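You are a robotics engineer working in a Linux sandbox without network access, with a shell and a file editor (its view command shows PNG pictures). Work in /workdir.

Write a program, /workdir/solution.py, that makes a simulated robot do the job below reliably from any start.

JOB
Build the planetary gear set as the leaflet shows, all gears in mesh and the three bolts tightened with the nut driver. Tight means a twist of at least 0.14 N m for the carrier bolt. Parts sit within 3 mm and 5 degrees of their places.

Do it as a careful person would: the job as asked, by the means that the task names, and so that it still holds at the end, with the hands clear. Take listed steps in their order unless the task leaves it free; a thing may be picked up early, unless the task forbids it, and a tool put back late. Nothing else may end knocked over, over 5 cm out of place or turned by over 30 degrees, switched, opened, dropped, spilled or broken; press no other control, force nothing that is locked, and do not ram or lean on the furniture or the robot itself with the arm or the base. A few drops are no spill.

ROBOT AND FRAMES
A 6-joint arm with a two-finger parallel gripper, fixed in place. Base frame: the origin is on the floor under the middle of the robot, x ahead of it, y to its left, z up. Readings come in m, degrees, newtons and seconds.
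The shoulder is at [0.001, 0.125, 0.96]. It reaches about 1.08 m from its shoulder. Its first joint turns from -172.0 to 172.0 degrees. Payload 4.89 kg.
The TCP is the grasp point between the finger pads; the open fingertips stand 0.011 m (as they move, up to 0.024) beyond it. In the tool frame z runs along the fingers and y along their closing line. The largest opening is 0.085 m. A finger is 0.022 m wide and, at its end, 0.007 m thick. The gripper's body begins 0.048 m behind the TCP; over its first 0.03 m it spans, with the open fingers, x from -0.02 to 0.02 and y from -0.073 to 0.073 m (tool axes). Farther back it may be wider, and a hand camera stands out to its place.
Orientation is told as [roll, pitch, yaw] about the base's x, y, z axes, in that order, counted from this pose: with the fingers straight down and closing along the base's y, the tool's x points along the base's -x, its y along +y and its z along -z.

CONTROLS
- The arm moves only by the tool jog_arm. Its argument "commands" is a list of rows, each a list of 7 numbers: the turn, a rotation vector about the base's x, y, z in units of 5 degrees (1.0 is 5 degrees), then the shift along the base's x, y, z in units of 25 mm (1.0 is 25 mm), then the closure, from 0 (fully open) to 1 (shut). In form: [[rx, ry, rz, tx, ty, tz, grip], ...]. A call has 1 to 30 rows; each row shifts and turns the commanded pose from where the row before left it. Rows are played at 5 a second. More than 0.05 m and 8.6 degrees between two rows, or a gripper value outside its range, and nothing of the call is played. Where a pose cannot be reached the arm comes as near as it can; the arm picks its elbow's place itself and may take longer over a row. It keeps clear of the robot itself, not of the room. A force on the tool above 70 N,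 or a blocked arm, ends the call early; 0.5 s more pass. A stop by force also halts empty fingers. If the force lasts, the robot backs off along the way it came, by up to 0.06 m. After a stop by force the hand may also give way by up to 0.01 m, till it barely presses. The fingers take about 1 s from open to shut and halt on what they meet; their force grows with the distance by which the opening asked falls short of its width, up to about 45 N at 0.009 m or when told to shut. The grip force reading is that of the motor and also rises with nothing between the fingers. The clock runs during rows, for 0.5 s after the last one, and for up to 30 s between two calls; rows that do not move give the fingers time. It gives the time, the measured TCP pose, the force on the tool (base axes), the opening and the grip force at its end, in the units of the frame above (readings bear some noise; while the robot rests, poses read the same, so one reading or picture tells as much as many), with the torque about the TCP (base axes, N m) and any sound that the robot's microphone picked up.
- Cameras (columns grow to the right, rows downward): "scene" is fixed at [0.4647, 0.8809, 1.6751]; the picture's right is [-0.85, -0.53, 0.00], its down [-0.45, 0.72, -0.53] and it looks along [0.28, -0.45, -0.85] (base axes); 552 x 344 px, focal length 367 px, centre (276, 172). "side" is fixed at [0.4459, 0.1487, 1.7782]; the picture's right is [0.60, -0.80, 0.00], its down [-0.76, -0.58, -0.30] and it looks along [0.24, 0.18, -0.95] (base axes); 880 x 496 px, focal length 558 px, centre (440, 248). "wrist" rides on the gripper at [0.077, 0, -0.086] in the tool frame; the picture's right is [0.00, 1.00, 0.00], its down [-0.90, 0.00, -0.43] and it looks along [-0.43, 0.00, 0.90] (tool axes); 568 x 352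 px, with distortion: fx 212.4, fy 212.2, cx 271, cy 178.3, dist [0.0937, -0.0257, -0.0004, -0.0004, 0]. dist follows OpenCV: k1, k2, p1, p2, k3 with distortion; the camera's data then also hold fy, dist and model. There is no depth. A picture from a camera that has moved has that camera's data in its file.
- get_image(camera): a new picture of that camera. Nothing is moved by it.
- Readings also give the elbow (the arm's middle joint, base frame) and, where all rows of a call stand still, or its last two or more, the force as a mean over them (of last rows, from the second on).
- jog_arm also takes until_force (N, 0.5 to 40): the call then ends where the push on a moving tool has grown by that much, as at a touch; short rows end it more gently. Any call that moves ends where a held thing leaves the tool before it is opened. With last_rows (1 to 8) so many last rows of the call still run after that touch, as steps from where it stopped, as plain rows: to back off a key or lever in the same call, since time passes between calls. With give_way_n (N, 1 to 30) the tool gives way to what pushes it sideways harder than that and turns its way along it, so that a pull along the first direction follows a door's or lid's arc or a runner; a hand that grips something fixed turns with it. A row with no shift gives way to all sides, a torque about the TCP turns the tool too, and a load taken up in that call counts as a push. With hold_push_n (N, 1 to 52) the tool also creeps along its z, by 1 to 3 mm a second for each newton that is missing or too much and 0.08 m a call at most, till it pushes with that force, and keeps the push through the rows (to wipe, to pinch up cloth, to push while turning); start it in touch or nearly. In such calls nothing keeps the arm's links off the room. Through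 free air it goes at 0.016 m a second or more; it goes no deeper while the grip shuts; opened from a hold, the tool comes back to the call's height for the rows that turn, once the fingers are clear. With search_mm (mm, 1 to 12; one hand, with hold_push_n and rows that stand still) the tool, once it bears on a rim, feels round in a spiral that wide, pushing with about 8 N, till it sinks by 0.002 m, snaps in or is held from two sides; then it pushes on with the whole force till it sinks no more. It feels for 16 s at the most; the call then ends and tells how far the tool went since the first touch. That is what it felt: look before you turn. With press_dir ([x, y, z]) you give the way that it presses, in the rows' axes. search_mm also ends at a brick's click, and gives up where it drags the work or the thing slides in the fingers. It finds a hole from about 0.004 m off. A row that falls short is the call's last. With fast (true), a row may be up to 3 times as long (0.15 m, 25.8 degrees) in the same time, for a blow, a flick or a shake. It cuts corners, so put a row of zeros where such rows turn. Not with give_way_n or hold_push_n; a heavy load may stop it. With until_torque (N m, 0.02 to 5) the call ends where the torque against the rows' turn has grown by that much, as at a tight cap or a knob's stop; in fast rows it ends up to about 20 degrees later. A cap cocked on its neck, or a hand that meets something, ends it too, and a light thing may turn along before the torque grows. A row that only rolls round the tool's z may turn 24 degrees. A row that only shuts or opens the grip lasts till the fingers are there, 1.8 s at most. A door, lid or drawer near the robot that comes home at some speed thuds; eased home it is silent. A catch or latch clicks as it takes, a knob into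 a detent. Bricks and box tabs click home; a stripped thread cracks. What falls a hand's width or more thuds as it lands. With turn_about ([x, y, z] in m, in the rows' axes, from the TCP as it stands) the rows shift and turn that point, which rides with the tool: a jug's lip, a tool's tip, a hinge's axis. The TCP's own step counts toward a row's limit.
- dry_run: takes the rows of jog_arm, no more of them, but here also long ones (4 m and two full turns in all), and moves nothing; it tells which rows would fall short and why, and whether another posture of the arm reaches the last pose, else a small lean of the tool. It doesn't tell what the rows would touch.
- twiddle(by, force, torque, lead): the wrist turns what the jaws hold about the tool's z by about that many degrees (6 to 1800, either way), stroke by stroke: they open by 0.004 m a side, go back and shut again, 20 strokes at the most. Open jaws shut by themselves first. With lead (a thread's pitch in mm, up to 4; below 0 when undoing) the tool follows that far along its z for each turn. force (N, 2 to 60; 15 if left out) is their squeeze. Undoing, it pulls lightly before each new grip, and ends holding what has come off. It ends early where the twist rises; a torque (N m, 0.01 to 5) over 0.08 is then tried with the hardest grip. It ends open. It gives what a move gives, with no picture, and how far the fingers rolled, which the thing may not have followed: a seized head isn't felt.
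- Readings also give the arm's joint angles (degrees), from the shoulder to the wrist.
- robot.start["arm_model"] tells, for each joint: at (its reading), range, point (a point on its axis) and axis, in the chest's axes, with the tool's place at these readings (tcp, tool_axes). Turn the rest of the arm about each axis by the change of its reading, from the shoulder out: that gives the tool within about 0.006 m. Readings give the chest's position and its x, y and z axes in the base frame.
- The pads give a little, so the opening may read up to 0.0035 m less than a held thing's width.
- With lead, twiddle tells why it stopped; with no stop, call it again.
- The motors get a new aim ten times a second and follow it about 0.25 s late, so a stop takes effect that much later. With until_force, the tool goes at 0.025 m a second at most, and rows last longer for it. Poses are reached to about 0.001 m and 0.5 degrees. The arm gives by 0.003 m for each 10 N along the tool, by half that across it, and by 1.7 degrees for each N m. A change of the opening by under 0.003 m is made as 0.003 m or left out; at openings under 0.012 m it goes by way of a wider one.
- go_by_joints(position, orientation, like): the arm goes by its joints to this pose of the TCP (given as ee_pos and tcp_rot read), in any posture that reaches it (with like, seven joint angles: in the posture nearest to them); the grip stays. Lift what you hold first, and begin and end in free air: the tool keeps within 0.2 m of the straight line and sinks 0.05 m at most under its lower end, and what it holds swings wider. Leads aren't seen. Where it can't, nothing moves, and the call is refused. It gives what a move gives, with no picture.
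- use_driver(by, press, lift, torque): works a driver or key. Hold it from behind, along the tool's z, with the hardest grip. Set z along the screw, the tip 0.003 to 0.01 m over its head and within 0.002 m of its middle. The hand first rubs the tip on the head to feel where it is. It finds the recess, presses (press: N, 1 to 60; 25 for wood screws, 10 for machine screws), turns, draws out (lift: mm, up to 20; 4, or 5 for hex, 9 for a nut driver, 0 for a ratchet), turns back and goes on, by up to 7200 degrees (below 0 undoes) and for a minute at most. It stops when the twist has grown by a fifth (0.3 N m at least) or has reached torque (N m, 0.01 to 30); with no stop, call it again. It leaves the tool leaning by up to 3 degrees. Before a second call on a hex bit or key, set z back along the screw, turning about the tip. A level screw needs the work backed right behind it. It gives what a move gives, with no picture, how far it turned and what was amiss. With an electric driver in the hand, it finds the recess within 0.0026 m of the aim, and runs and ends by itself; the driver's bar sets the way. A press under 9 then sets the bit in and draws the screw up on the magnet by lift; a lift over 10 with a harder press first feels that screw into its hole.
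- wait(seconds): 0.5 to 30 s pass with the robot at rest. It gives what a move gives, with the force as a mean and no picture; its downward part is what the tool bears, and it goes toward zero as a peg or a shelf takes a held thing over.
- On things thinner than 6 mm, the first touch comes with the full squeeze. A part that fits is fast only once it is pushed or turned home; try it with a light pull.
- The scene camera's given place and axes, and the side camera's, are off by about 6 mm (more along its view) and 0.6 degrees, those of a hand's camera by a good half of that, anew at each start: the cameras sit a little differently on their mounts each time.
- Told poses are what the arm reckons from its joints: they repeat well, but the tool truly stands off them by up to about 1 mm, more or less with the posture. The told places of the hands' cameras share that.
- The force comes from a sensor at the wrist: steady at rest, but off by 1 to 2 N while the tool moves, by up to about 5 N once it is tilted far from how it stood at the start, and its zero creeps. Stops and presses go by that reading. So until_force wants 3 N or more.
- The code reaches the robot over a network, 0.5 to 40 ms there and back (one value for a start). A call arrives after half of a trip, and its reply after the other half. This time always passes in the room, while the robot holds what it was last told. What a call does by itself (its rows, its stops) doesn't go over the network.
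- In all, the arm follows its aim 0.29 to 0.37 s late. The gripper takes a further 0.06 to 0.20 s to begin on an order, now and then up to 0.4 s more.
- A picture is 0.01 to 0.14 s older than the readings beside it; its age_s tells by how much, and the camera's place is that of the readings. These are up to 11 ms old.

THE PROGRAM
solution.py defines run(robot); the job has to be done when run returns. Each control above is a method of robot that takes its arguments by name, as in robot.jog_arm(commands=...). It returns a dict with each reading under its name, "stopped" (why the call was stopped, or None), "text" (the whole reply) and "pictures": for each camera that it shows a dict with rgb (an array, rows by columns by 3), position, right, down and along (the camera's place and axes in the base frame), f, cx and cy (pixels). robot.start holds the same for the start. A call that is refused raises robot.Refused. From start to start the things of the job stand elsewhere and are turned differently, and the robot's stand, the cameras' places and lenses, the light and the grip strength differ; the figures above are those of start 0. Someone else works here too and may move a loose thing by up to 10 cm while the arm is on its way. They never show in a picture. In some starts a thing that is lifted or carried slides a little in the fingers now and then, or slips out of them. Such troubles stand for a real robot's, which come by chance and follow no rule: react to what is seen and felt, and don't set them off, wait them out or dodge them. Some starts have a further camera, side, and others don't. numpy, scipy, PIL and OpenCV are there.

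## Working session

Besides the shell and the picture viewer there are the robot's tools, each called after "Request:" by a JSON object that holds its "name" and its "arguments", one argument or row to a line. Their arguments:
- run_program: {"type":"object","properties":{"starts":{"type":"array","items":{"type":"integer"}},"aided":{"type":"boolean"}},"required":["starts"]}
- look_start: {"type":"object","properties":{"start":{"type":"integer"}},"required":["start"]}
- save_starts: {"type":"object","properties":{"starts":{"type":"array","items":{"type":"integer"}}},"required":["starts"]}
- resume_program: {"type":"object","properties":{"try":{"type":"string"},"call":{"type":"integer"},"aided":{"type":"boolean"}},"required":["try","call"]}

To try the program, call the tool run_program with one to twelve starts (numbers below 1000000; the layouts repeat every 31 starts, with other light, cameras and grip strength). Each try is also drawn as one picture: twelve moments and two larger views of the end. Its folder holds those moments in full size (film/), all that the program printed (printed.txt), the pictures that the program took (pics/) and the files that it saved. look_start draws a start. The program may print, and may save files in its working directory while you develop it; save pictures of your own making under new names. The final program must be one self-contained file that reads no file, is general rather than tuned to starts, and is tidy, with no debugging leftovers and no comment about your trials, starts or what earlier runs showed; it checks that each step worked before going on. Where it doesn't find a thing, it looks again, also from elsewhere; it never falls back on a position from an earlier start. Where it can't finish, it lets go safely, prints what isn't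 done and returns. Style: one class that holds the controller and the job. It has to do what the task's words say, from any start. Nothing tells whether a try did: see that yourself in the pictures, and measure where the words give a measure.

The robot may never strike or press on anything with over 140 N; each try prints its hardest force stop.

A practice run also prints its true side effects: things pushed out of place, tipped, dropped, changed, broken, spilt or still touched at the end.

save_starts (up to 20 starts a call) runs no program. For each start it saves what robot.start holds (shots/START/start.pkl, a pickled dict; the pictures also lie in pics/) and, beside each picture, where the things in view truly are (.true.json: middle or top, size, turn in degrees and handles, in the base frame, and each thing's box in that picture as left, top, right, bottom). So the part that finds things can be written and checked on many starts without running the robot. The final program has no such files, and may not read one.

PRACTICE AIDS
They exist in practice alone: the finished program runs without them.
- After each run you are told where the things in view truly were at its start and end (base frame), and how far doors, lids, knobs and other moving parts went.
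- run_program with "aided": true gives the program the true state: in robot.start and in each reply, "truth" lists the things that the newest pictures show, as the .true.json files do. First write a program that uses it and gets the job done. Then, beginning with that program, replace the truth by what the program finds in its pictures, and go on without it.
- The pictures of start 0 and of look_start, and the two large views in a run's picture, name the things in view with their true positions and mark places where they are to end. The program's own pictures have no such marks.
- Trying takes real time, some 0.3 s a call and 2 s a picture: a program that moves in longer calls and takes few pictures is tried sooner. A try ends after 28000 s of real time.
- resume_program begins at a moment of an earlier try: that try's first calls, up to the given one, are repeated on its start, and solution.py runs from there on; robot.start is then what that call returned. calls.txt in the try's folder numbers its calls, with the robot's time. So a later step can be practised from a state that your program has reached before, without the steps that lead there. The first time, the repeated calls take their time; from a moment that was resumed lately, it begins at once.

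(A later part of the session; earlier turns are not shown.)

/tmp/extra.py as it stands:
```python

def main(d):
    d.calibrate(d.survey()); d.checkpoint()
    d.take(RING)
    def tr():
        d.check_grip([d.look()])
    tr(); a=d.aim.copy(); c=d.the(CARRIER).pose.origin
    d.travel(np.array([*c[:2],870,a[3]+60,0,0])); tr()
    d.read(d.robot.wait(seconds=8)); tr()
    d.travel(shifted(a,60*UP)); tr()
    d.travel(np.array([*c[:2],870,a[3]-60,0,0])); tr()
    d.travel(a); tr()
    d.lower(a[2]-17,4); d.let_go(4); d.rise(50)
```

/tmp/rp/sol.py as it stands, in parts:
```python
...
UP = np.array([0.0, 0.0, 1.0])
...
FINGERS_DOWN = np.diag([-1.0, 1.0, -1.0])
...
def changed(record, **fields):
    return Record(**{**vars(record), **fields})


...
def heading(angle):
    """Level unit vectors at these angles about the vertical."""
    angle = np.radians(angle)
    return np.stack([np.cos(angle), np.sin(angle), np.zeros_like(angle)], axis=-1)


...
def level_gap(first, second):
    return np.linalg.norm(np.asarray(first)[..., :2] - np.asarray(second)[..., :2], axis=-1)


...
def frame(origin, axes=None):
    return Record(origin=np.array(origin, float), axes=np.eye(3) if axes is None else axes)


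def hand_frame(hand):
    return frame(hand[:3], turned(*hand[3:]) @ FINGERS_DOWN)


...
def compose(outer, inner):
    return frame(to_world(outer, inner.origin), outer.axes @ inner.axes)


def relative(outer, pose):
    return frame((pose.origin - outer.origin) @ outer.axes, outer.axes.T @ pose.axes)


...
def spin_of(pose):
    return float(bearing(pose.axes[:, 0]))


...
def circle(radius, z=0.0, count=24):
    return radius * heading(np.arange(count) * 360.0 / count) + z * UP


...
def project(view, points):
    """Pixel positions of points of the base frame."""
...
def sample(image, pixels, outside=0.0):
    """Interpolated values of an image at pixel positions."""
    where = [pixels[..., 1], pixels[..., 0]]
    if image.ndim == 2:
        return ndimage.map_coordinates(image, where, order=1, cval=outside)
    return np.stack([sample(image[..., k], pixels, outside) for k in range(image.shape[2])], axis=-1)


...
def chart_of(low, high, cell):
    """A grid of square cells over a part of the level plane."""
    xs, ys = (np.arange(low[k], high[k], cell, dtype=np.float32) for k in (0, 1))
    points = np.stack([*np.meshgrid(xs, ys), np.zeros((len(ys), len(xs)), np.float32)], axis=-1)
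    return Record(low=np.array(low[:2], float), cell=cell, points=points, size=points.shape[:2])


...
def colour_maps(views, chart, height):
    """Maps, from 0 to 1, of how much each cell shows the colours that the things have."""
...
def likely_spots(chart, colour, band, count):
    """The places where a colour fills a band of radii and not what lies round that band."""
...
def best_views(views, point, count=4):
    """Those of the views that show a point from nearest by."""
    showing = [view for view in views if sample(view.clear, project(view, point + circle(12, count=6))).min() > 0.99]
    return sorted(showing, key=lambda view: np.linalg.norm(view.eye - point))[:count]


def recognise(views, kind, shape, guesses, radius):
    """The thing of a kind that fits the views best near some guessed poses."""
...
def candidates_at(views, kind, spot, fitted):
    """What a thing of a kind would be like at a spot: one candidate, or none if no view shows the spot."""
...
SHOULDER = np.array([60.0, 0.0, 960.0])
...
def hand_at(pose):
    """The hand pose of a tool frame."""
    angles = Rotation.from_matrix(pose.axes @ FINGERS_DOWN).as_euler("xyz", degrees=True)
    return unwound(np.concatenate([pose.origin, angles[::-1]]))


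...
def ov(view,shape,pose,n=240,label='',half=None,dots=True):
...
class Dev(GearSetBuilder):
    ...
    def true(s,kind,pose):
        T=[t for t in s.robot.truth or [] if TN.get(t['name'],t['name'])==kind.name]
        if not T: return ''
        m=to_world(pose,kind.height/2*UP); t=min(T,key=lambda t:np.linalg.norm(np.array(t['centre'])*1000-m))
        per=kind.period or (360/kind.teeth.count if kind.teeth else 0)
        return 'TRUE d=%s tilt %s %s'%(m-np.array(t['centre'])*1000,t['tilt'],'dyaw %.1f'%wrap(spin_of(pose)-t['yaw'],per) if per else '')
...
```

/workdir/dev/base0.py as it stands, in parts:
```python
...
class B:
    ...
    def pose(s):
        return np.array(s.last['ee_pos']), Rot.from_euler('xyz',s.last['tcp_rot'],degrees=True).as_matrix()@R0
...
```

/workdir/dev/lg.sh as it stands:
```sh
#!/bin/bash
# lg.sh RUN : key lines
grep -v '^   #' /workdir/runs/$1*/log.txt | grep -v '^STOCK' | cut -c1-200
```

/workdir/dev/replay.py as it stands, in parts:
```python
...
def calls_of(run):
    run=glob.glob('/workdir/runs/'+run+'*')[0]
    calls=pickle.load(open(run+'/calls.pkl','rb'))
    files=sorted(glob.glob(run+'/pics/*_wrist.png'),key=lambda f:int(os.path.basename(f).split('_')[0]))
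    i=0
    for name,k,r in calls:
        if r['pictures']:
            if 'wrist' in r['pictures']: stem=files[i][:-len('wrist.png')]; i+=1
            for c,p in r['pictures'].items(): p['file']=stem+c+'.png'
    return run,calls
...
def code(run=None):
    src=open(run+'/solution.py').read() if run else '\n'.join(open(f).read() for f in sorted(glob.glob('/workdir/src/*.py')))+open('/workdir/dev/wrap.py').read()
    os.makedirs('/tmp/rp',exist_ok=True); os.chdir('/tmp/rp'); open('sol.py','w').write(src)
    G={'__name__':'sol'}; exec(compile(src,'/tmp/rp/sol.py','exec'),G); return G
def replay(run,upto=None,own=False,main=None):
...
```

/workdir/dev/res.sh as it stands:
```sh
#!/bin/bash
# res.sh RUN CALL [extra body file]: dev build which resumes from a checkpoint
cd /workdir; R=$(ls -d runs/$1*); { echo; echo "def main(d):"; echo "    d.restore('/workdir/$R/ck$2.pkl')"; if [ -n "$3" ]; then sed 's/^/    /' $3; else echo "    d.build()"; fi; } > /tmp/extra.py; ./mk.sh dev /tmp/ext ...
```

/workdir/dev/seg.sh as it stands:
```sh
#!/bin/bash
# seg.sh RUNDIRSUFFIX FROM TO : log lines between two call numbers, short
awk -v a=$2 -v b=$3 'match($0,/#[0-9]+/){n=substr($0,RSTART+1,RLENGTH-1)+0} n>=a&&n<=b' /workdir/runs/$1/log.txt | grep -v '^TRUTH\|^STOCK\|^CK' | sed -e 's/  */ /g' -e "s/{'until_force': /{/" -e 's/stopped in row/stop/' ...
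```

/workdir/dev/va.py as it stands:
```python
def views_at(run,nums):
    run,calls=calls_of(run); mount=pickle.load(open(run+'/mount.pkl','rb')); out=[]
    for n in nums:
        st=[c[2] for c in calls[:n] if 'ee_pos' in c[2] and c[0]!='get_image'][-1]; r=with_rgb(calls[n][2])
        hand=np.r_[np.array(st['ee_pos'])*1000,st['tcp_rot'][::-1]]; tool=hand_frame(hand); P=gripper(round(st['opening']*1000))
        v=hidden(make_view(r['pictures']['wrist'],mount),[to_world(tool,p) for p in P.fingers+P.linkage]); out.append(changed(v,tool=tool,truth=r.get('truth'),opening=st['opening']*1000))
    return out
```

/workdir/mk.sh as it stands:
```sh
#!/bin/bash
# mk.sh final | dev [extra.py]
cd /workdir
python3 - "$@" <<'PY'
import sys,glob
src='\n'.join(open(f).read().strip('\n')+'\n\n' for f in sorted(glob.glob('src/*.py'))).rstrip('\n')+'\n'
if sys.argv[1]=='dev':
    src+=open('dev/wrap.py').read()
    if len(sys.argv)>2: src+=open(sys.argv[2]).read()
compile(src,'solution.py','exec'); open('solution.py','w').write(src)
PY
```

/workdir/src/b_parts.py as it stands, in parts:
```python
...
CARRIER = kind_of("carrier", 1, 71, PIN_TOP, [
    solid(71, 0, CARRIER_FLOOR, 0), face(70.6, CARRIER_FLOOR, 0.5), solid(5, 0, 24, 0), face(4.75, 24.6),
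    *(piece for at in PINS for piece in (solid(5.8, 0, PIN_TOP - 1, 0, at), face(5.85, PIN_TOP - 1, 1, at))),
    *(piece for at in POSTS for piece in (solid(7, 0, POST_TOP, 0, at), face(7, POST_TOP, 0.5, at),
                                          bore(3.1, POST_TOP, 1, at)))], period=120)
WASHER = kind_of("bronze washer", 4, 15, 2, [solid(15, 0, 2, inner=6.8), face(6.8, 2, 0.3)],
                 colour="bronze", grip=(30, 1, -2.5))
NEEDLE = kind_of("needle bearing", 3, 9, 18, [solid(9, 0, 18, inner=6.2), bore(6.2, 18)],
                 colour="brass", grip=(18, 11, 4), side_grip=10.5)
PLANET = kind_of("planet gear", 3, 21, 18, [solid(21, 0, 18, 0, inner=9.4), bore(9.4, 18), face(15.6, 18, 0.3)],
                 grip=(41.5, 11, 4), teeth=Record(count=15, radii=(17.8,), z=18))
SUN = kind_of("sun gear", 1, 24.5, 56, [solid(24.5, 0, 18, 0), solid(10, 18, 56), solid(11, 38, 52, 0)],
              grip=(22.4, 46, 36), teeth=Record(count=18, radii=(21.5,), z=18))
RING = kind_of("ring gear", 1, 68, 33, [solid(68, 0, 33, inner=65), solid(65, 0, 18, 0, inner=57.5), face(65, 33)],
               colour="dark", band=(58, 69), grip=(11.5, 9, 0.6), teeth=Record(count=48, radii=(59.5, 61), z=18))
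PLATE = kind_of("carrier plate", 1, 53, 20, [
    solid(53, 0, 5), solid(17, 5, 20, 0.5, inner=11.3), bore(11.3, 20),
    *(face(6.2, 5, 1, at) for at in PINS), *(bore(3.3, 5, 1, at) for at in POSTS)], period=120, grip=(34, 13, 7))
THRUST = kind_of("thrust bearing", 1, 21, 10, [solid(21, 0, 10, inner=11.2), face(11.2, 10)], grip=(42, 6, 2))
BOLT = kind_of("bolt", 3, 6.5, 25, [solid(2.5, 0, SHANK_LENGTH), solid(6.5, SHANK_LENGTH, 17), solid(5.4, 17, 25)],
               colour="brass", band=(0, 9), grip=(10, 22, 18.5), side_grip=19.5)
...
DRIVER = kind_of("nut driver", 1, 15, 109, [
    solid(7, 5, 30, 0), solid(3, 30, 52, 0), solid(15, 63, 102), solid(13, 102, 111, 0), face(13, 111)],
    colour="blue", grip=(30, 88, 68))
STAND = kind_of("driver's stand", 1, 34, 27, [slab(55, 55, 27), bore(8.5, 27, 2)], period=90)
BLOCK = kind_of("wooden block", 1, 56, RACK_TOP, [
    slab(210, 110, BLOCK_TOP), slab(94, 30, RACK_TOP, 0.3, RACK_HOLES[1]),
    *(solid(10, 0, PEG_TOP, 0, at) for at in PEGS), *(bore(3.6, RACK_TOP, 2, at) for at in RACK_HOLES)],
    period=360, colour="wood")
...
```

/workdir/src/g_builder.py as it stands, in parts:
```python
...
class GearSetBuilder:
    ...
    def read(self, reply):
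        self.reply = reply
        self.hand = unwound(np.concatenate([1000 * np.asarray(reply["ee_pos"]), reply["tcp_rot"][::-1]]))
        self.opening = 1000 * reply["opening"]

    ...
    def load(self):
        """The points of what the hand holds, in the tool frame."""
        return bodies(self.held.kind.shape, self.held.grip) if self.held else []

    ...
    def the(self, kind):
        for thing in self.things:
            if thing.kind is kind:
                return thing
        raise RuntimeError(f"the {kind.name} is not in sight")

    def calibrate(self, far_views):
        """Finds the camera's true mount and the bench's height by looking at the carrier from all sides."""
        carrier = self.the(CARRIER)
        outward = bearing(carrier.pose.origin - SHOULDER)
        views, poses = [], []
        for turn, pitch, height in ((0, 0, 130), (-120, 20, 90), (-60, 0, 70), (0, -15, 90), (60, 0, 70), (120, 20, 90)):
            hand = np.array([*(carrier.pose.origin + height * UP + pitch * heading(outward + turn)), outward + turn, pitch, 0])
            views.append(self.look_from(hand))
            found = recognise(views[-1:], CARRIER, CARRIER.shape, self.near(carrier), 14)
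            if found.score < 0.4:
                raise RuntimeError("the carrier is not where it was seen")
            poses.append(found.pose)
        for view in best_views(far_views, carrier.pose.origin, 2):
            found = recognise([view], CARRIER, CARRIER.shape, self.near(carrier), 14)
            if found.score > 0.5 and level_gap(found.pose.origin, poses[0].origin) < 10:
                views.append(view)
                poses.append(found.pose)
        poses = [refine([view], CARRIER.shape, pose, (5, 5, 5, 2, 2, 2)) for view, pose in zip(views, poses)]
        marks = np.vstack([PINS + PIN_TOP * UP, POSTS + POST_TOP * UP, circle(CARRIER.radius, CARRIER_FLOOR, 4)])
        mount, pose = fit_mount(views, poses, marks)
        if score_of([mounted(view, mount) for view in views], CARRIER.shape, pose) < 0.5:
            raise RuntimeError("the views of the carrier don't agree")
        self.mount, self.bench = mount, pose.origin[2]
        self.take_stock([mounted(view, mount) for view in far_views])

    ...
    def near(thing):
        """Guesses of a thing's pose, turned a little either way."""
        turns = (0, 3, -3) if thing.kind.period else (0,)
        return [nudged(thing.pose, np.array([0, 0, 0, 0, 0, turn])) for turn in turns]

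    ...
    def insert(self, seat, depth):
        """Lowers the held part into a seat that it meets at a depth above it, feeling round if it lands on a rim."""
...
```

```bash
cd /workdir && dev/seg.sh 023_start21 564 600 140 | sed -e "s/{'hold_push_n': 12.0, 'until_torque': 0.1}/PUSH/"; dev/seg.sh 023_start21 609 629 140| sed -e "s/{'hold_push_n': 12.0, 'until_torque': 0.1}/PUSH/"
```

```text
 #564 3 [565.4 417.2 863.3] [111.1 0.1 0. ] F [0.0, -0.4, 0.1] M [-0.1, -0.08, 0.29] op 29.2 44.7 
 #565 2 [566.1 416.7 863.2] [113.3 -0.4 0.2] F [0.9, -1.1, 0.7] M [-0.08, -0.02, 0.0] op 29.2 44.6 
STROKE #565 True level -0.5 [566.8 417.37 863.7 ] real 1579s
 #566 3 [565.6 417.1 888.2] [113.7 -0.3 0.2] F [0.4, -0.3, -1.2] M [0.08, 0.05, -0.02] op 29.2 44.4 
 #567 16 [619.2 374.2 918.4] [29.7 -0.3 0.2] F [0.2, -0.1, -0.5] M [0.02, 0.0, -0.01] op 29.2 44.9 
 #569 7 [567.1 344.9 908.1] [29.7 -0.3 0.2] F [0.5, -0.1, 0.0] M [0.03, 0.07, -0.03] op 29.2 44.9 
GRIP #570 nut driver [ 0.77 -0.31 92.17] change [0. 0. 0.] [0. 0. 0.] score 0.25 
MEASURE #570 carrier 0.53 [586.43 380.03 757.03] moved [-1.15 -0.84 0. ] lean 0.0 spin 59.7 TRUE d=[0.43 0.03 0.03] tilt 0 dyaw 0.7
 #571 2 [565.3 343.5 891.7] [29.7 -0.3 0.2] F [0.6, 0.0, 0.2] M [0.01, 0.09, -0.02] op 29.2 44.5 
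 #572 7 {4} [565.7 343.8 876.4] [29.7 -0.3 0.2] F [0.1, -0.3, 1.1] M [0.04, 0.03, 0.01] op 29.2 45.0 stop 7: FORCE 
 #573 2 [565.5 343.9 880.2] [29.7 -0.3 0.2] F [0.4, -0.2, -0.4] M [0.04, 0.06, -0.03] op 29.2 44.6 
 #574 17 [565.6 343.8 880.8] [-176.1 -0.1 0.1] F [0.3, 0.0, -0.2] M [0.04, 0.04, -0.01] op 29.2 45.3 
 #575 30 PUSH [565. 344.2 874.4] [-116.2 0.1 -0.7] F [-3.0, 1.5, 10.3] M [0.15, 0.33, -0.01] op 29.2 4
STROKE #575 False level 10.7 [565.21 343.79 863.7 ] real 1651s
 #576 2 [565.2 344.2 881.5] [-116.2 -0.2 -0.3] F [0.2, -0.2, -0.7] M [0.04, 0.02, -0.03] op 29.2 44.8 
 #577 17 [565.7 343.9 881.4] [-176.1 -0.2 0. ] F [0.3, -0.1, -0.4] M [0.02, 0.03, -0.05] op 28.8 44.4 
 #578 30 PUSH [565. 344.1 877.1] [-116.3 -0.1 -0.6] F [-3.2, 1.0, 12.4] M [0.16, 0.41, -0.02] op 28.8 
STROKE #578 False level 13.4 [565.21 343.79 863.7 ] real 1727s
 #579 2 [566.3 343.8 881.5] [-115.9 0.1 0. ] F [0.1, -0.3, -0.5] M [0.05, 0.02, -0.03] op 28.8 45.0 
 #580 17 [566.4 343.6 881.7] [-176.4 -0.1 0.1] F [0.6, -0.5, -0.4] M [0.08, 0.09, -0.02] op 28.8 44.8 
 #581 30 PUSH [565.5 343.2 876.4] [-116.4 0. -1. ] F [-5.2, 0.0, 11.2] M [0.08, 0.56, 0.01] op 28.8 45
STROKE #581 False level 12.7 [566.51 343.79 863.7 ] real 1782s
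 #582 2 [565.7 344.7 881.2] [-116.5 -0.1 0. ] F [0.5, -0.2, -0.9] M [0.05, 0.06, -0.03] op 28.8 45.2 
 #583 17 [565.8 345. 881.6] [-176.5 0. 0. ] F [0.3, -0.5, -0.4] M [0.1, 0.05, -0.04] op 28.8 44.6 
 #584 30 PUSH [565. 344.4 868.4] [-116.4 -0.6 -0.5] F [-4.8, -3.0, 13.0] M [-0.13, 0.36, 0.0] op 28.8 
STROKE #584 False level 4.7 [565.86 344.91 863.7 ] real 1841s
 #585 2 [565.7 345. 880.6] [-116.5 -0.1 -0.2] F [0.3, -0.5, -1.2] M [0.09, 0.04, -0.03] op 28.8 44.6 
 #586 17 [565.2 344.8 880.1] [-176.3 -0.2 0. ] F [0.1, -0.4, -0.3] M [0.09, 0.02, -0.02] op 28.8 45.0 
 #587 30 PUSH [566.8 343.4 876.3] [-116.3 -0.4 0.5] F [1.7, -3.4, 11.1] M [-0.24, -0.02, 0.02] op 28.8
STROKE #587 False level 12.6 [565.86 344.91 863.7 ] real 1890s
 #588 2 [564.7 344.9 880. ] [-116.3 -0.2 0.1] F [0.6, -0.4, -0.6] M [0.1, 0.11, -0.01] op 28.8 44.3 
 #589 17 [564.6 345. 881.2] [-176.6 -0.1 0.1] F [0.5, -0.1, -0.6] M [0.01, 0.07, -0.02] op 28.8 44.9 
 #590 30 PUSH [565.3 344.2 874.1] [-116.3 -0.4 -0.5] F [-3.1, -2.2, 12.7] M [-0.04, 0.34, -0.03] op 28
STROKE #590 False level 10.4 [564.56 344.91 863.7 ] real 1943s
 #591 2 [564.4 343.4 880.8] [-116.4 0. -0.3] F [0.7, -0.2, -0.7] M [0.05, 0.09, -0.01] op 28.8 44.5 
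 #592 17 [564.6 344. 881.3] [-176.5 0. 0. ] F [0.4, -0.2, -0.4] M [0.05, 0.05, -0.02] op 28.8 44.5 
 #593 30 PUSH [564.2 343.6 867.7] [-59.9 0.1 0.4] F [0.9, 0.4, -0.3] M [-0.02, 0.05, -0.02] op 28.8 44
 #594 3 {6} [564.2 343.5 866.5] [-59.9 0.1 0.4] F [0.5, 0.2, 1.1] M [-0.01, 0.05, -0.02] op 28.8 44.3 stop 3: FORCE 
 #595 3 [564.3 343.5 866.5] [-62.8 0.1 0.4] F [0.4, 0.0, 0.6] M [0.01, 0.03, 0.0] op 28.8 44.5 
 #596 3 [564.3 343.6 866.6] [-66. 0.1 0.4] F [0.7, 0.0, 0.9] M [0.09, 0.07, 0.01] op 28.8 45.0 
 #597 3 [564.6 344. 866.7] [-68.1 -0.1 0.2] F [1.0, 1.9, 0.9] M [-0.07, 0.11, 0.28] op 28.8 44.9 
 #598 2 [564.6 343.8 866.6] [-65.8 0. 0.2] F [0.4, -0.2, 0.2] M [0.06, 0.03, -0.03] op 28.8 44.4 
STROKE #598 True level 2.9 [563.91 343.79 863.7 ] real 2025s
 #599 3 [564.3 344. 891.8] [-65.8 0. 0.2] F [0.5, -0.1, -0.4] M [0.04, 0.07, -0.04] op 28.8 44.8 
 #600 17 [681.7 409.6 918.5] [29.1 -0.1 0.2] F [-0.1, -0.5, -0.1] M [0.07, -0.03, -0.03] op 28.8 44.2 
 #609 2 [628.3 379.2 881.7] [-115.6 -0.1 -0.2] F [0.1, -0.5, -0.9] M [0.09, 0.0, -0.01] op 28.8 44.7 
 #610 17 [627.8 379. 881.3] [-175.6 0.1 -0.1] F [0.1, -0.3, -0.6] M [0.06, 0.05, -0.04] op 28.8 44.0 
 #611 30 PUSH [627.7 379.1 877.2] [-115.7 0.3 0. ] F [-1.1, -1.1, 12.3] M [0.01, 0.12, -0.02] op 28.8 
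STROKE #611 False level 12.3 [628.49 378.78 864.9 ] real 2149s
 #612 2 [628.4 378.6 881.1] [-115.6 0.2 0. ] F [0.5, -0.1, -0.8] M [0.04, 0.08, -0.05] op 28.8 44.8 
 #613 17 [628.5 378.9 881.5] [-175.5 -0.1 -0.1] F [0.2, -0.3, -0.1] M [0.1, 0.05, -0.03] op 28.8 44.3 
 #614 30 PUSH [628.3 379.5 873.1] [-115.7 0. -0.2] F [-1.6, 0.5, 11.5] M [0.11, 0.3, -0.02] op 28.8 45
STROKE #614 False level 8.2 [628.49 378.78 864.9 ] real 2222s
 #615 2 [629.1 378.3 881.9] [-115.7 0. -0.2] F [0.3, -0.1, -1.0] M [0.04, 0.05, -0.01] op 28.8 44.2 
 #616 17 [628.3 378.1 882.1] [-175.6 -0.1 0.2] F [0.6, -0.2, -1.1] M [0.04, 0.09, -0.04] op 28.8 44.6 
 #617 30 PUSH [628.4 379.4 878.9] [-115.4 -0.1 -0.2] F [-2.8, -0.4, 13.0] M [0.05, 0.35, -0.02] op 28.
STROKE #617 False level 14.0 [628.49 378.78 864.9 ] real 2287s
 #618 2 [629.9 379.1 881.8] [-115.4 -0.1 -0.2] F [0.5, -0.3, -1.0] M [0.06, 0.08, -0.03] op 28.8 45.0 
 #619 17 [629.5 378.8 881.8] [-175.7 -0.1 0. ] F [0.4, -0.4, -0.5] M [0.06, 0.05, -0.03] op 28.8 44.7 
 #620 30 PUSH [629.3 379.1 871.3] [-115.8 -0.4 -0.7] F [-6.0, -1.0, 11.4] M [-0.07, 0.47, -0.01] op 28
STROKE #620 False level 6.4 [629.79 378.78 864.9 ] real 2355s
 #621 2 [630.1 378.7 882.6] [-115.5 0.2 -0.1] F [0.6, -0.5, -1.2] M [0.09, 0.08, -0.04] op 28.8 44.7 
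 #622 17 [630.2 378.9 882.1] [-175.7 0. -0.1] F [0.7, -0.1, -0.4] M [0.04, 0.09, -0.02] op 28.8 45.4 
 #623 30 PUSH [630.9 378.2 878.6] [-115.7 -0.2 0.2] F [0.5, -2.3, 9.9] M [-0.16, 0.03, 0.0] op 28.8 45
STROKE #623 False level 13.7 [629.79 378.78 864.9 ] real 2422s
 #624 2 [629.2 380.2 882.3] [-115.7 -0.2 0.2] F [0.8, -0.6, -0.5] M [0.1, 0.1, -0.04] op 28.8 44.7 
 #625 17 [628.8 380.1 882.1] [-175.6 0.1 -0.1] F [0.2, -0.5, -0.4] M [0.08, 0.05, -0.05] op 28.8 44.8 
 #626 30 PUSH [628.8 379.5 876.9] [-115.4 -0.3 -0.3] F [-3.5, -2.4, 10.4] M [-0.19, 0.43, -0.01] op 28
STROKE #626 False level 12.0 [629.14 379.91 864.9 ] real 2489s
 #627 2 [627.6 379.9 881.5] [-115.5 0. -0.2] F [0.2, -0.3, -0.5] M [0.06, 0.05, -0.02] op 28.8 44.4 
 #628 17 [628. 379.9 881.5] [-175.4 -0.1 0.1] F [0.4, -0.7, -0.4] M [0.08, 0.04, -0.04] op 28.8 44.6 
 #629 30 PUSH [628.5 380. 875.6] [59.9 -0.4 0. ] F [0.6, 0.0, 1.4] M [0.0, 0.07, -0.01] op 28.8 44.6 s
```

```bash
cd /workdir && cat > /tmp/a.py <<'E'
import sys; sys.path.insert(0,'/workdir/dev')
from replay import *
G=code(); globals().update(G); exec(open('/workdir/dev/va.py').read())
vs=views_at('023_start21',[533,570,603,641,729])
ims=[]
for v in vs:
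    g=frame([0.77,-0.31,92.17],FINGERS_DOWN@np.eye(3))
    ims.append(ov(v,DRIVER.shape,compose(v.tool,g),n=330,half=110))
cv2.imwrite('/tmp/o.png',np.hstack(ims))
E
python3 /tmp/a.py
```

```text
(no output)
```

View /tmp/o.png

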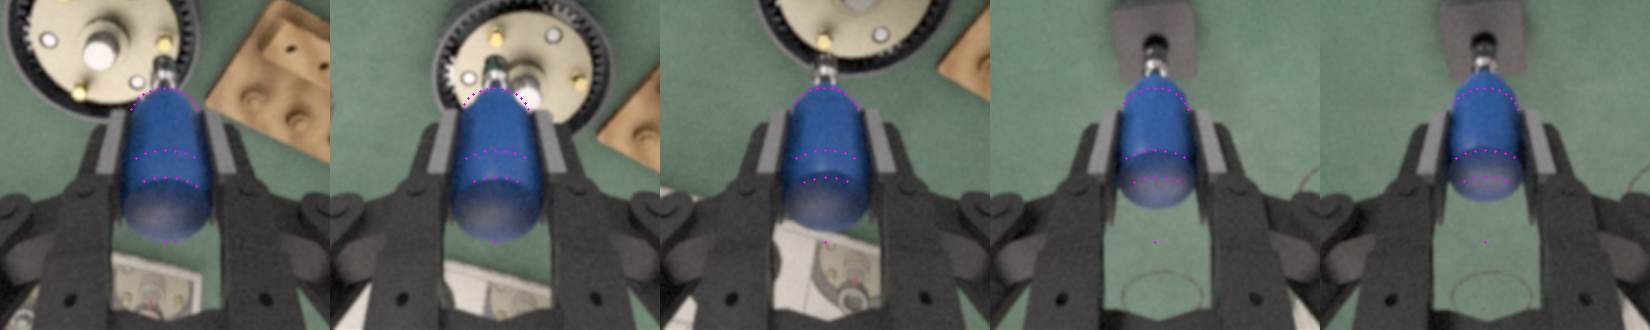

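```bash
cd /workdir && for s in 1 4; do grep "STOCK\|TRUTH\|CALIB" runs/023_start$s/log.txt | head -7 | sed -e 's/wooden block[^;]*;//' | cut -c1-230; done; cat > /tmp/a.py <<'E'
import sys; sys.path.insert(0,'/workdir/dev')
from replay import *
ims=[]
for run,n in (('023_start1/',27),('023_start4',17)):
    G,d=replay(run,n); globals().update(G)
    F=G['frames']; L=F.get('calibrate') or {}
    c=d.the(CARRIER); print(c.pose.origin,spin_of(c.pose),c.score,d.true(CARRIER,c.pose))
    v=d.view
    f=recognise([v],CARRIER,CARRIER.shape,d.near(c),14); print(f.score,f.pose.origin,spin_of(f.pose),d.true(CARRIER,f.pose))
    ims+=[ov(v,CARRIER.shape,c.pose,n=400),ov(v,CARRIER.shape,f.pose,n=400)]
cv2.imwrite('/tmp/o.png',np.hstack(ims))
E
python3 /tmp/a.py 2>&1 | tail
```

```text
STOCK #21 10 views;  carrier plate 0.83 [786 596 742] L0; ring gear 0.57 [749 159 752] L0; carrier 0.24 [681 368 756] L0; nut driver 0.62 [876  65 792] L0; driver's stand 0.20 [874  60 753] L0; planet gear 0.84 [636 193 746] L0; p
TRUTH [('t carrier', [680, 369, 757], 0), ('st washer', [668, 652, 759], 0), ('st washer', [668, 604, 759], 0), ('st washer', [668, 556, 759], 0), ('st washer', [668, 508, 759], 0), ('e bearing', [859, 460, 749], 0), ('anet gear',
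STOCK #49 9 views;  carrier plate 0.83 [786 596 742] L0; ring gear 0.59 [750 159 753] L0; carrier 0.30 [680 368 756] L0; nut driver 0.60 [875  65 792] L0; driver's stand 0.22 [874  61 752] L0; planet gear 0.88 [636 193 746] L0; pl
STOCK #68 9 views;  carrier plate 0.81 [786 594 744] L0; ring gear 0.61 [750 157 753] L0; carrier 0.25 [681 366 755] L0; nut driver 0.57 [876  65 792] L0; driver's stand 0.23 [871  69 752] L0; planet gear 0.83 [551 123 742] L0; pl
TRUTH [('t carrier', [680, 369, 757], 0), ('st washer', [668, 652, 759], 0), ('st washer', [668, 604, 759], 0), ('st washer', [668, 556, 759], 0), ('st washer', [668, 508, 759], 0), ('e bearing', [859, 460, 749], 0), ('anet gear',
STOCK #100 10 views;  carrier plate 0.85 [785 596 742] L0; ring gear 0.55 [748 159 753] L0; carrier 0.27 [680 368 756] L0; nut driver 0.57 [875  65 795] L0; planet gear 0.86 [636 193 746] L0; planet gear 0.81 [551 122 743] L0; pla
STOCK #119 9 views;  carrier plate 0.82 [786 596 742] L0; ring gear 0.57 [748 158 754] L0; carrier 0.21 [678 371 757] L0; nut driver 0.64 [875  66 792] L0; driver's stand 0.22 [874  61 753] L0; planet gear 0.88 [637 194 744] L0; p
STOCK #13 6 views;  carrier plate 0.83 [753 764 748] L0; ring gear 0.40 [737 214 756] L0; carrier 0.24 [695 433 757] L0; nut driver 0.74 [699  60 787] L0; driver's stand 0.41 [697  63 752] L0; thrust bearing 0.92 [564 284 739] L0;
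TRUTH [('t carrier', [693, 433, 757], 0), ('st washer', [621, 706, 759], 0), ('st washer', [618, 658, 759], 0), ('st washer', [616, 610, 759], 0), ('st washer', [613, 562, 759], 0), ('e bearing', [580, 657, 758], 0), ('anet gear',
STOCK #33 6 views;  carrier plate 0.63 [753 766 746] L0; ring gear 0.58 [747 217 754] L0; carrier 0.24 [697 430 756] L0; nut driver 0.26 [661  85 795] L0; driver's stand 0.23 [658  77 753] L0; thrust bearing 0.91 [564 285 738] L0;
STOCK #50 8 views;  carrier plate 0.78 [755 768 744] L0; ring gear 0.49 [744 213 754] L0; carrier 0.29 [695 431 755] L0; nut driver 0.63 [701  59 791] L0; driver's stand 0.37 [694  62 754] L0; thrust bearing 0.93 [565 285 737] L0;
TRUTH [('t carrier', [693, 433, 757], 0), ('st washer', [621, 706, 759], 0), ('st washer', [618, 658, 759], 0), ('st washer', [616, 610, 759], 0), ('st washer', [613, 562, 759], 0), ('e bearing', [580, 657, 758], 0), ('anet gear',
STOCK #74 6 views;  carrier plate 0.77 [756 767 745] L0; ring gear 0.50 [746 215 754] L0; carrier 0.26 [693 437 755] L0; nut driver 0.74 [699  60 789] L0; driver's stand 0.38 [695  62 753] L0; thrust bearing 0.92 [564 284 738] L0;
STOCK #91 8 views;  carrier plate 0.80 [756 768 744] L0; ring gear 0.45 [746 220 755] L0; carrier 0.27 [696 432 755] L0; nut driver 0.77 [696  58 792] L0; driver's stand 0.38 [694  57 753] L0; thrust bearing 0.92 [565 285 737] L0;
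  File "/tmp/a.py", line 5, in <module>
    G,d=replay(run,n); globals().update(G)
        ~~~~~~^^^^^^^
  File "/workdir/dev/replay.py", line 34, in replay
    run,calls=calls_of(run); G=code(run if own else None)
              ~~~~~~~~^^^^^
  File "/workdir/dev/replay.py", line 7, in calls_of
    calls=pickle.load(open(run+'/calls.pkl','rb'))
                      ~~~~^^^^^^^^^^^^^^^^^^^^^^^
NotADirectoryError: [Errno 20] Not a directory: '/workdir/runs/023_start1/ck228.pkl/calls.pkl'
```

```bash
cd /workdir && sed -i "s#    run=glob.glob('/workdir/runs/'+run+'\*')\[0\]#    run=sorted(glob.glob('/workdir/runs/'+run+'*'),key=len)[0]#" dev/replay.py && sed -i 's#R=$(ls -d runs/$1\*)#R=runs/$1#' dev/res.sh && sed -i 's#/workdir/runs/$1\*/log.txt#/workdir/runs/$1/log.txt#' dev/lg.sh && sed -i "s#023_start1/#023_start1#" /tmp/a.py && python3 /tmp/a.py 2>&1 | tail
```

```text
END at 28 get_image
[680.9  367.66 738.47] 96.22155461680411 0.24026902029531697 TRUE d=[ 0.9  -1.34 -1.03] tilt 0 dyaw 58.2
0.3595069797196577 [675.82 368.55 737.33] 99.24501081951958 TRUE d=[-4.18 -0.45 -2.17] tilt 0 dyaw -58.8
END at 18 get_image
[695.34 432.59 739.46] 95.67100312660544 0.23782575573611314 TRUE d=[ 2.34 -0.41 -0.04] tilt 0 dyaw -58.3
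0.3764396428341206 [690.39 431.54 738.54] 91.7827438008282 TRUE d=[-2.61 -1.46 -0.96] tilt 0 dyaw 57.8
```

View /tmp/o.png

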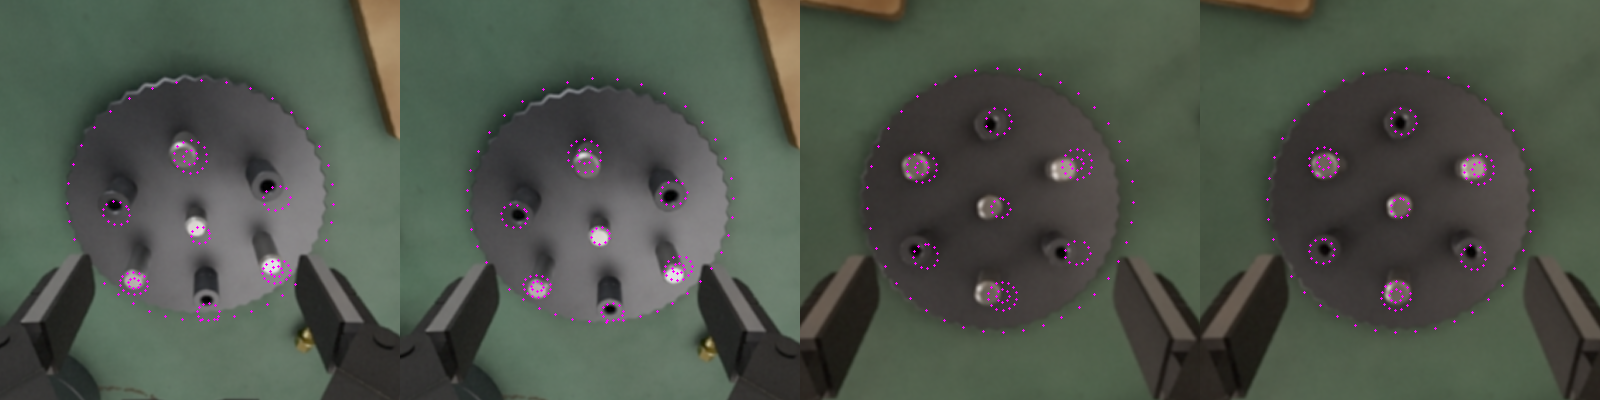

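```bash
cd /workdir && cat > /tmp/a.py <<'E'
import sys; sys.path.insert(0,'/workdir/dev')
from replay import *
G=code(); globals().update(G); exec(open('/workdir/dev/va.py').read())
run,calls=calls_of('023_start19')
nums=[i for i in range(230,242) if calls[i][0]=='get_image']; print(nums)
vs=views_at('023_start19',nums)
st=pickle.load(open(run+'/ck222.pkl','rb')); K={k.name:k for k in (BLOCK,CARRIER,RING,PLATE,DRIVER,STAND,SUN,PLANET,THRUST,WASHER,NEEDLE,BOLT)}
fitted=[Record(kind=K[n],seat=p,carrier_spin=c) for n,p,c in st['fitted']]; chart=chart_of(*st['chart'])
maps=colour_maps(vs,chart,st['bench'])
for sp in likely_spots(chart,maps['steel'],CARRIER.band,7):
    sp[2]=st['bench']; c=candidates_at(vs,CARRIER,sp,fitted); print(sp,[(t.score,t.pose.origin) for t in c])
cv2.imwrite('/tmp/o.png',np.hstack([cv2.resize(np.clip(maps['steel']*255,0,255).astype(np.uint8),None,fx=.6,fy=.6)[:352,:,None].repeat(3,2)[:352]]+[v.image[:,:,::-1].astype(np.uint8) for v in best_views(vs,np.array([582,319,757.]),2)]))
E
python3 /tmp/a.py 2>&1 | tail
```

```text
[233, 235, 237, 239, 241]
[582.   318.   739.82] []
[850.   590.   739.82] [(0.11072990126800873, array([845.83, 595.18, 739.68]))]
[420.   912.   739.82] [(0.014266258712828965, array([422.5 , 919.54, 739.83]))]
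[988.   118.   739.82] [(0.1453209037342276, array([996.7 , 119.29, 738.99]))]
[1118.    162.    739.82] [(0.06107560832754823, array([1114.53,  165.62,  740.49]))]
[1036.    470.    739.82] [(0.12933724956665016, array([1044.95,  466.85,  739.73]))]
[900.   -62.   739.82] [(0.08427590730173933, array([891.5 , -59.41, 739.58]))]
```

View /tmp/o.png

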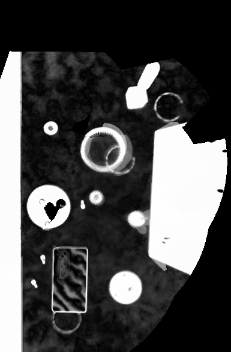

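```bash
cd /workdir && cat > /tmp/a.py <<'E'
import sys; sys.path.insert(0,'/workdir/dev')
from replay import *
G=code(); globals().update(G); exec(open('/workdir/dev/va.py').read())
run,calls=calls_of('023_start19')
vs=views_at('023_start19',[233,235,237,239,241])
for v in vs: print(hand_at(v.tool))
v0=vs[0]; rel=relative(v0.tool,frame(v0.eye,v0.axes.T))
def fake(h):
    c=compose(hand_frame(h),rel); return changed(v0,eye=c.origin,axes=c.axes.T)
chart=chart_of((400,-400),(1150,1000),5); ims=[]
def cover(views):
    n=np.zeros(chart.size)
    for v in views:
        p=chart.points+755*UP
        ok=np.min([sample(v.clear,project(v,p+c)) for c in circle(12,count=6)],axis=0)>0.99
        n+=ok&(level_gap(p,v.eye)<1.4*(v.eye[2]-755))
    return cv2.applyColorMap(np.clip(n*50,0,255).astype(np.uint8),cv2.COLORMAP_INFERNO)
ims.append(cover(vs)); ims.append(cover(vs[2:3])); ims.append(cover(vs[:1]))
for rings in (((500,20,10),(790,13,0)),((500,20,10),(650,16,10),(790,13,0)),((500,20,20),(650,16,10),(790,13,0))):
    P=[np.array([*(SHOULDER*[1,1,0]+r*heading(y)+970*UP),y,p,0]) for r,s,p in rings for y in np.arange(-14,70,s)]
    ims.append(cover([fake(h) for h in P if h[0]>440]))
cv2.imwrite('/tmp/o.png',cv2.resize(np.hstack(ims),None,fx=1.5,fy=1.5))
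E
python3 /tmp/a.py 2>&1 | tail; grep -o "STOCK #[0-9]* [0-9]* views" runs/023_start*/log.txt | awk '{print $3}' | sort -n | uniq -c | tr '\n' ' '
```

```text
[537.7 629.1 969.6  52.9   0.    0. ]
[667.2 504.9 969.6  40.2   0.    0. ]
[765.3 356.2 969.9  27.   -0.1  -0.2]
[535.9 155.4 970.   18.1   9.9   0.2]
[827.9 188.  969.5  14.    0.2   0.1]
      1 5       8 6       1 7       9 8      18 9      19 10      15 11       3 12 
```

View /tmp/o.png

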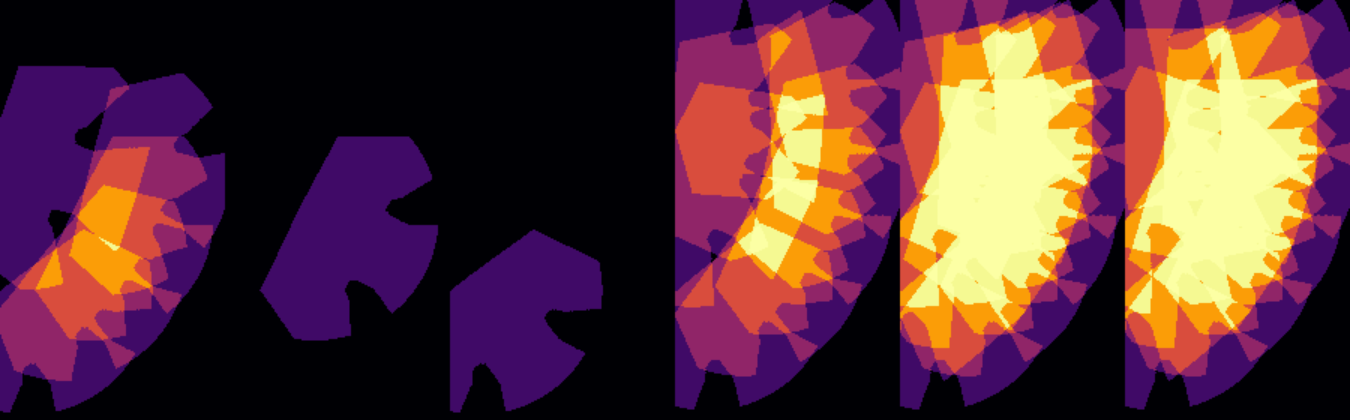

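```bash
cd /workdir && f(){ echo "== $1 $3"; dev/seg.sh 023_start$1 $2 $3 150 | grep -v '^ #[0-9]* [0-9]* \[.*\] *$' ; grep -A1 "TROUBLE #$3 " runs/023_start$1/log.txt | grep TRUTH | grep -o "([^(]*\(bolt\|e bearing\)[^)]*)" | tr '\n' ' '; echo; }; dev/seg.sh 023_start1 512 519 150; dev/seg.sh 023_start1 548 557 150; grep "STOCK #\(119\|54\|53\|57\|58\)" runs/023_start1/log.txt | grep -o "STOCK #[0-9]*\|\(bolt\|needle bearing\) [^;]*" | tr '\n' ';'; echo; dev/seg.sh 023_start14 128 137 150;  dev/seg.sh 023_start21 155 164 150
```

```text
 #513 7 [646.2 342.6 844.4] [37.7 0. -0.2] F [0.1, -0.7, 0.1] M [0.11, 0.03, 0.0] op 11.2 38.6 
GRIP #514 bolt [ 0.27 0.08 42.78] change [0. 0. 0.] [0. 0. 0.] score 0.46 TRUE d=[-26.95 -67.61 36.12] tilt 0 
MEASURE #514 carrier 0.69 [679.35 368.75 757.42] moved [0.4 0.88 0. ] lean 0.0 spin 38.4 TRUE d=[ 0.35 -0.25 0.42] tilt 0 dyaw 0.4
 #515 2 [646.7 343.1 821.4] [38.3 -0.3 -0.2] F [0.1, -0.5, 0.2] M [0.06, 0.02, 0.0] op 11.2 38.5 
 #516 5 {8} [646.7 343. 808.8] [38.4 -0.3 -0.2] F [-1.3, -0.5, 4.2] M [0.09, 0.06, 0.01] op 9.9 38.5 
 #517 twi 0 {'by': 360, 'lead': 1.0} [646.3 342.8 807.6] [38.8 -0.5 0.1] F [-0.3, -0.8, -0.3] M [0.11, -0.05, -0.01] op 15.6 0.0 fingers rolled: 360.0
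 #518 5 [646.1 342.9 852.4] [38.8 -0.5 0.1] F [0.8, -0.4, -0.2] M [0.06, 0.11, -0.02] op 15.6 0.1 
SITS #519 bolt True 0.56 gap 0.9 
CONFIRM #519 bolt 15 TRUE d=[-26.37 -67.6 0.42] tilt 0 real 1036s
TROUBLE #519 RuntimeError("the fingers can't get at the bolt") in ['fit', 'take', 'approach', 'plan_grasp']
 #548 8 [581.8 710.1 830.8] [30.2 0.1 -0.1] F [0.1, -0.4, 0.1] M [0.06, 0.0, -0.02] op 50.4 0.0 
 #550 6 [607.5 666.1 819.9] [30.2 0.1 -0.1] F [0.0, -0.5, -0.2] M [0.06, -0.01, -0.01] op 50.4 0.1 
MEASURE #551 bolt 0.36 [624.16 675.84 755.23] moved [0.36 0.15 0.11] lean 87.0 spin -153.4 TRUE d=[-48.84 265.84 -22.77] tilt 0 
PICK #551 bolt move cost 200.5 [608.17 667.63 774.69 27.18 0. 0. ] 22
 #552 1 [607.4 666.2 819.8] [30.2 0.1 -0.1] F [0.2, -0.3, 0.0] M [0.04, 0.03, -0.01] op 22.4 0.0 
 #553 2 [607.8 668.1 819.9] [27.4 0.1 -0.1] F [0.4, -0.7, -0.3] M [0.1, 0.05, 0.0] op 22.4 0.0 
 #554 15 {5.0} [608. 668. 775.] [27.4 0.1 -0.1] F [0.2, -0.6, 0.1] M [0.07, 0.03, 0.01] op 22.4 0.0 
 #555 1 [607.9 668. 775.1] [27.4 0.1 -0.1] F [0.3, -0.4, 0.6] M [0.06, 0.05, 0.01] op 12.8 38.9 
 #556 1 [607.9 668. 775.1] [27.4 0.1 -0.1] F [0.2, -0.5, 0.4] M [0.06, 0.03, 0.0] op 22.4 0.1 
 #557 4 [607.7 668.2 814.5] [27.4 0.1 -0.1] F [0.1, -0.3, -0.1] M [0.03, 0.01, -0.02] op 22.4 0.0 
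TROUBLE #557 RuntimeError('the fingers missed the bolt') in ['fit', 'take', 'pick', 'pick']
STOCK #119;needle bearing 0.79 [621 248 746] L0;bolt 0.60 [556 405 747] L88;needle bearing 0.57 [882 599 746] L0;needle bearing 0.43 [860 457 747] L94;bolt 0.38 [612 669 753] L94;bolt 0.30 [1159 -264  746] L89;needle bearing 0.25 [1175 -262  748] L96;STOCK #545;bolt 0.30 [624 676 755] L89;bolt 0.23 [ 526 1030  746] L93;STOCK #579;bolt 0.36 [610 670 755] L88;
 #128 23 [421.6 596.8 839.8] [167.8 0. 0.1] F [-0.1, 0.2, 0.0] M [-0.04, -0.01, -0.02] op 49.9 0.0 
 #130 7 [481.1 584.3 812.5] [167.8 -0.1 0.1] F [1.1, 0.7, 0.6] M [-0.09, 0.17, 0.0] op 49.6 0.1 
MEASURE #131 needle bearing 0.79 [480.64 584.73 748.76] moved [ 0.24 0.35 -0.63] lean 0.0 spin 0.0 TRUE d=[ 0.64 -0.27 -0.24] tilt 0 
PICK #131 needle bearing fit cost 2.3 [480.64 584.73 767.67 168. 0. 0. ] 30
 #132 1 [481.1 584.3 812.6] [167.8 0. 0.1] F [0.7, 0.5, 0.9] M [-0.05, 0.11, 0.0] op 30.1 0.1 
 #133 2 [480.6 585.1 812.7] [167.8 0. 0.1] F [0.6, 0.5, 0.2] M [-0.05, 0.07, -0.01] op 30.1 0.0 
 #134 16 {5.0} [480.5 585.1 768.8] [167.8 0. 0.1] F [-0.5, 0.2, 0.4] M [-0.03, -0.07, 0.02] op 29.5 0.0 
 #135 1 [480.3 585.2 767.8] [167.8 0. 0.1] F [-0.3, 0.1, -0.2] M [-0.03, -0.05, 0.01] op 0.0 25.3 
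 #136 1 [480.3 585.2 767.8] [167.8 0. 0.1] F [-0.1, 0.0, -0.1] M [-0.01, -0.04, 0.0] op 30.1 0.0 
 #137 4 [480.7 584.4 807.8] [167.8 0. 0.1] F [-0.1, 0.3, 0.1] M [-0.05, -0.01, -0.04] op 30.1 0.1 
TROUBLE #137 RuntimeError('the fingers missed the needle bearing') in ['fit', 'take', 'pick', 'pick']
 #155 17 [551.6 766.3 821.6] [59.8 -8.1 -0.1] F [0.6, 0.5, 0.8] M [-0.08, 0.08, -0.01] op 49.6 0.0 
 #157 6 [595.1 741.5 811.2] [59.8 -8.1 0. ] F [0.0, 0.6, 1.1] M [-0.1, 0.02, -0.01] op 49.6 0.0 
MEASURE #158 needle bearing 0.66 [597.63 743.02 748.53] moved [ 1.3 -0.04 0.4 ] lean 0.0 spin 0.0 TRUE d=[-0.37 1.02 -0.47] tilt 0 
PICK #158 needle bearing move cost 208.6 [596.49 741.04 766.73 60. -8. 0. ] 30
 #159 1 [595. 741.6 811.3] [59.8 -8.1 -0.1] F [0.1, 0.7, 1.0] M [-0.1, 0.01, 0.0] op 29.6 0.1 
 #160 2 [596.2 741.3 811. ] [59.8 -8.1 -0.1] F [0.0, 0.2, 1.2] M [-0.04, 0.01, 0.0] op 29.6 0.0 
 #161 15 {5.0} [596.1 741.7 766.3] [59.8 -8.1 -0.1] F [0.3, 0.4, 1.2] M [-0.04, 0.05, 0.0] op 29.6 0.0 
 #162 1 [597.1 741. 766.3] [59.8 -8.1 -0.1] F [0.2, 0.4, 0.8] M [-0.05, 0.0, 0.01] op 0.0 36.5 
 #163 1 [597.1 741. 766.3] [59.8 -8.2 -0.1] F [0.2, 0.6, 0.7] M [-0.06, 0.01, 0.01] op 30.0 0.0 
 #164 4 [596.6 740.8 806. ] [59.8 -8.1 0. ] F [0.6, 0.4, 0.4] M [-0.03, 0.07, 0.0] op 30.0 0.1 
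TROUBLE #164 RuntimeError('the fingers missed the needle bearing') in ['fit', 'take', 'pick', 'pick']
```

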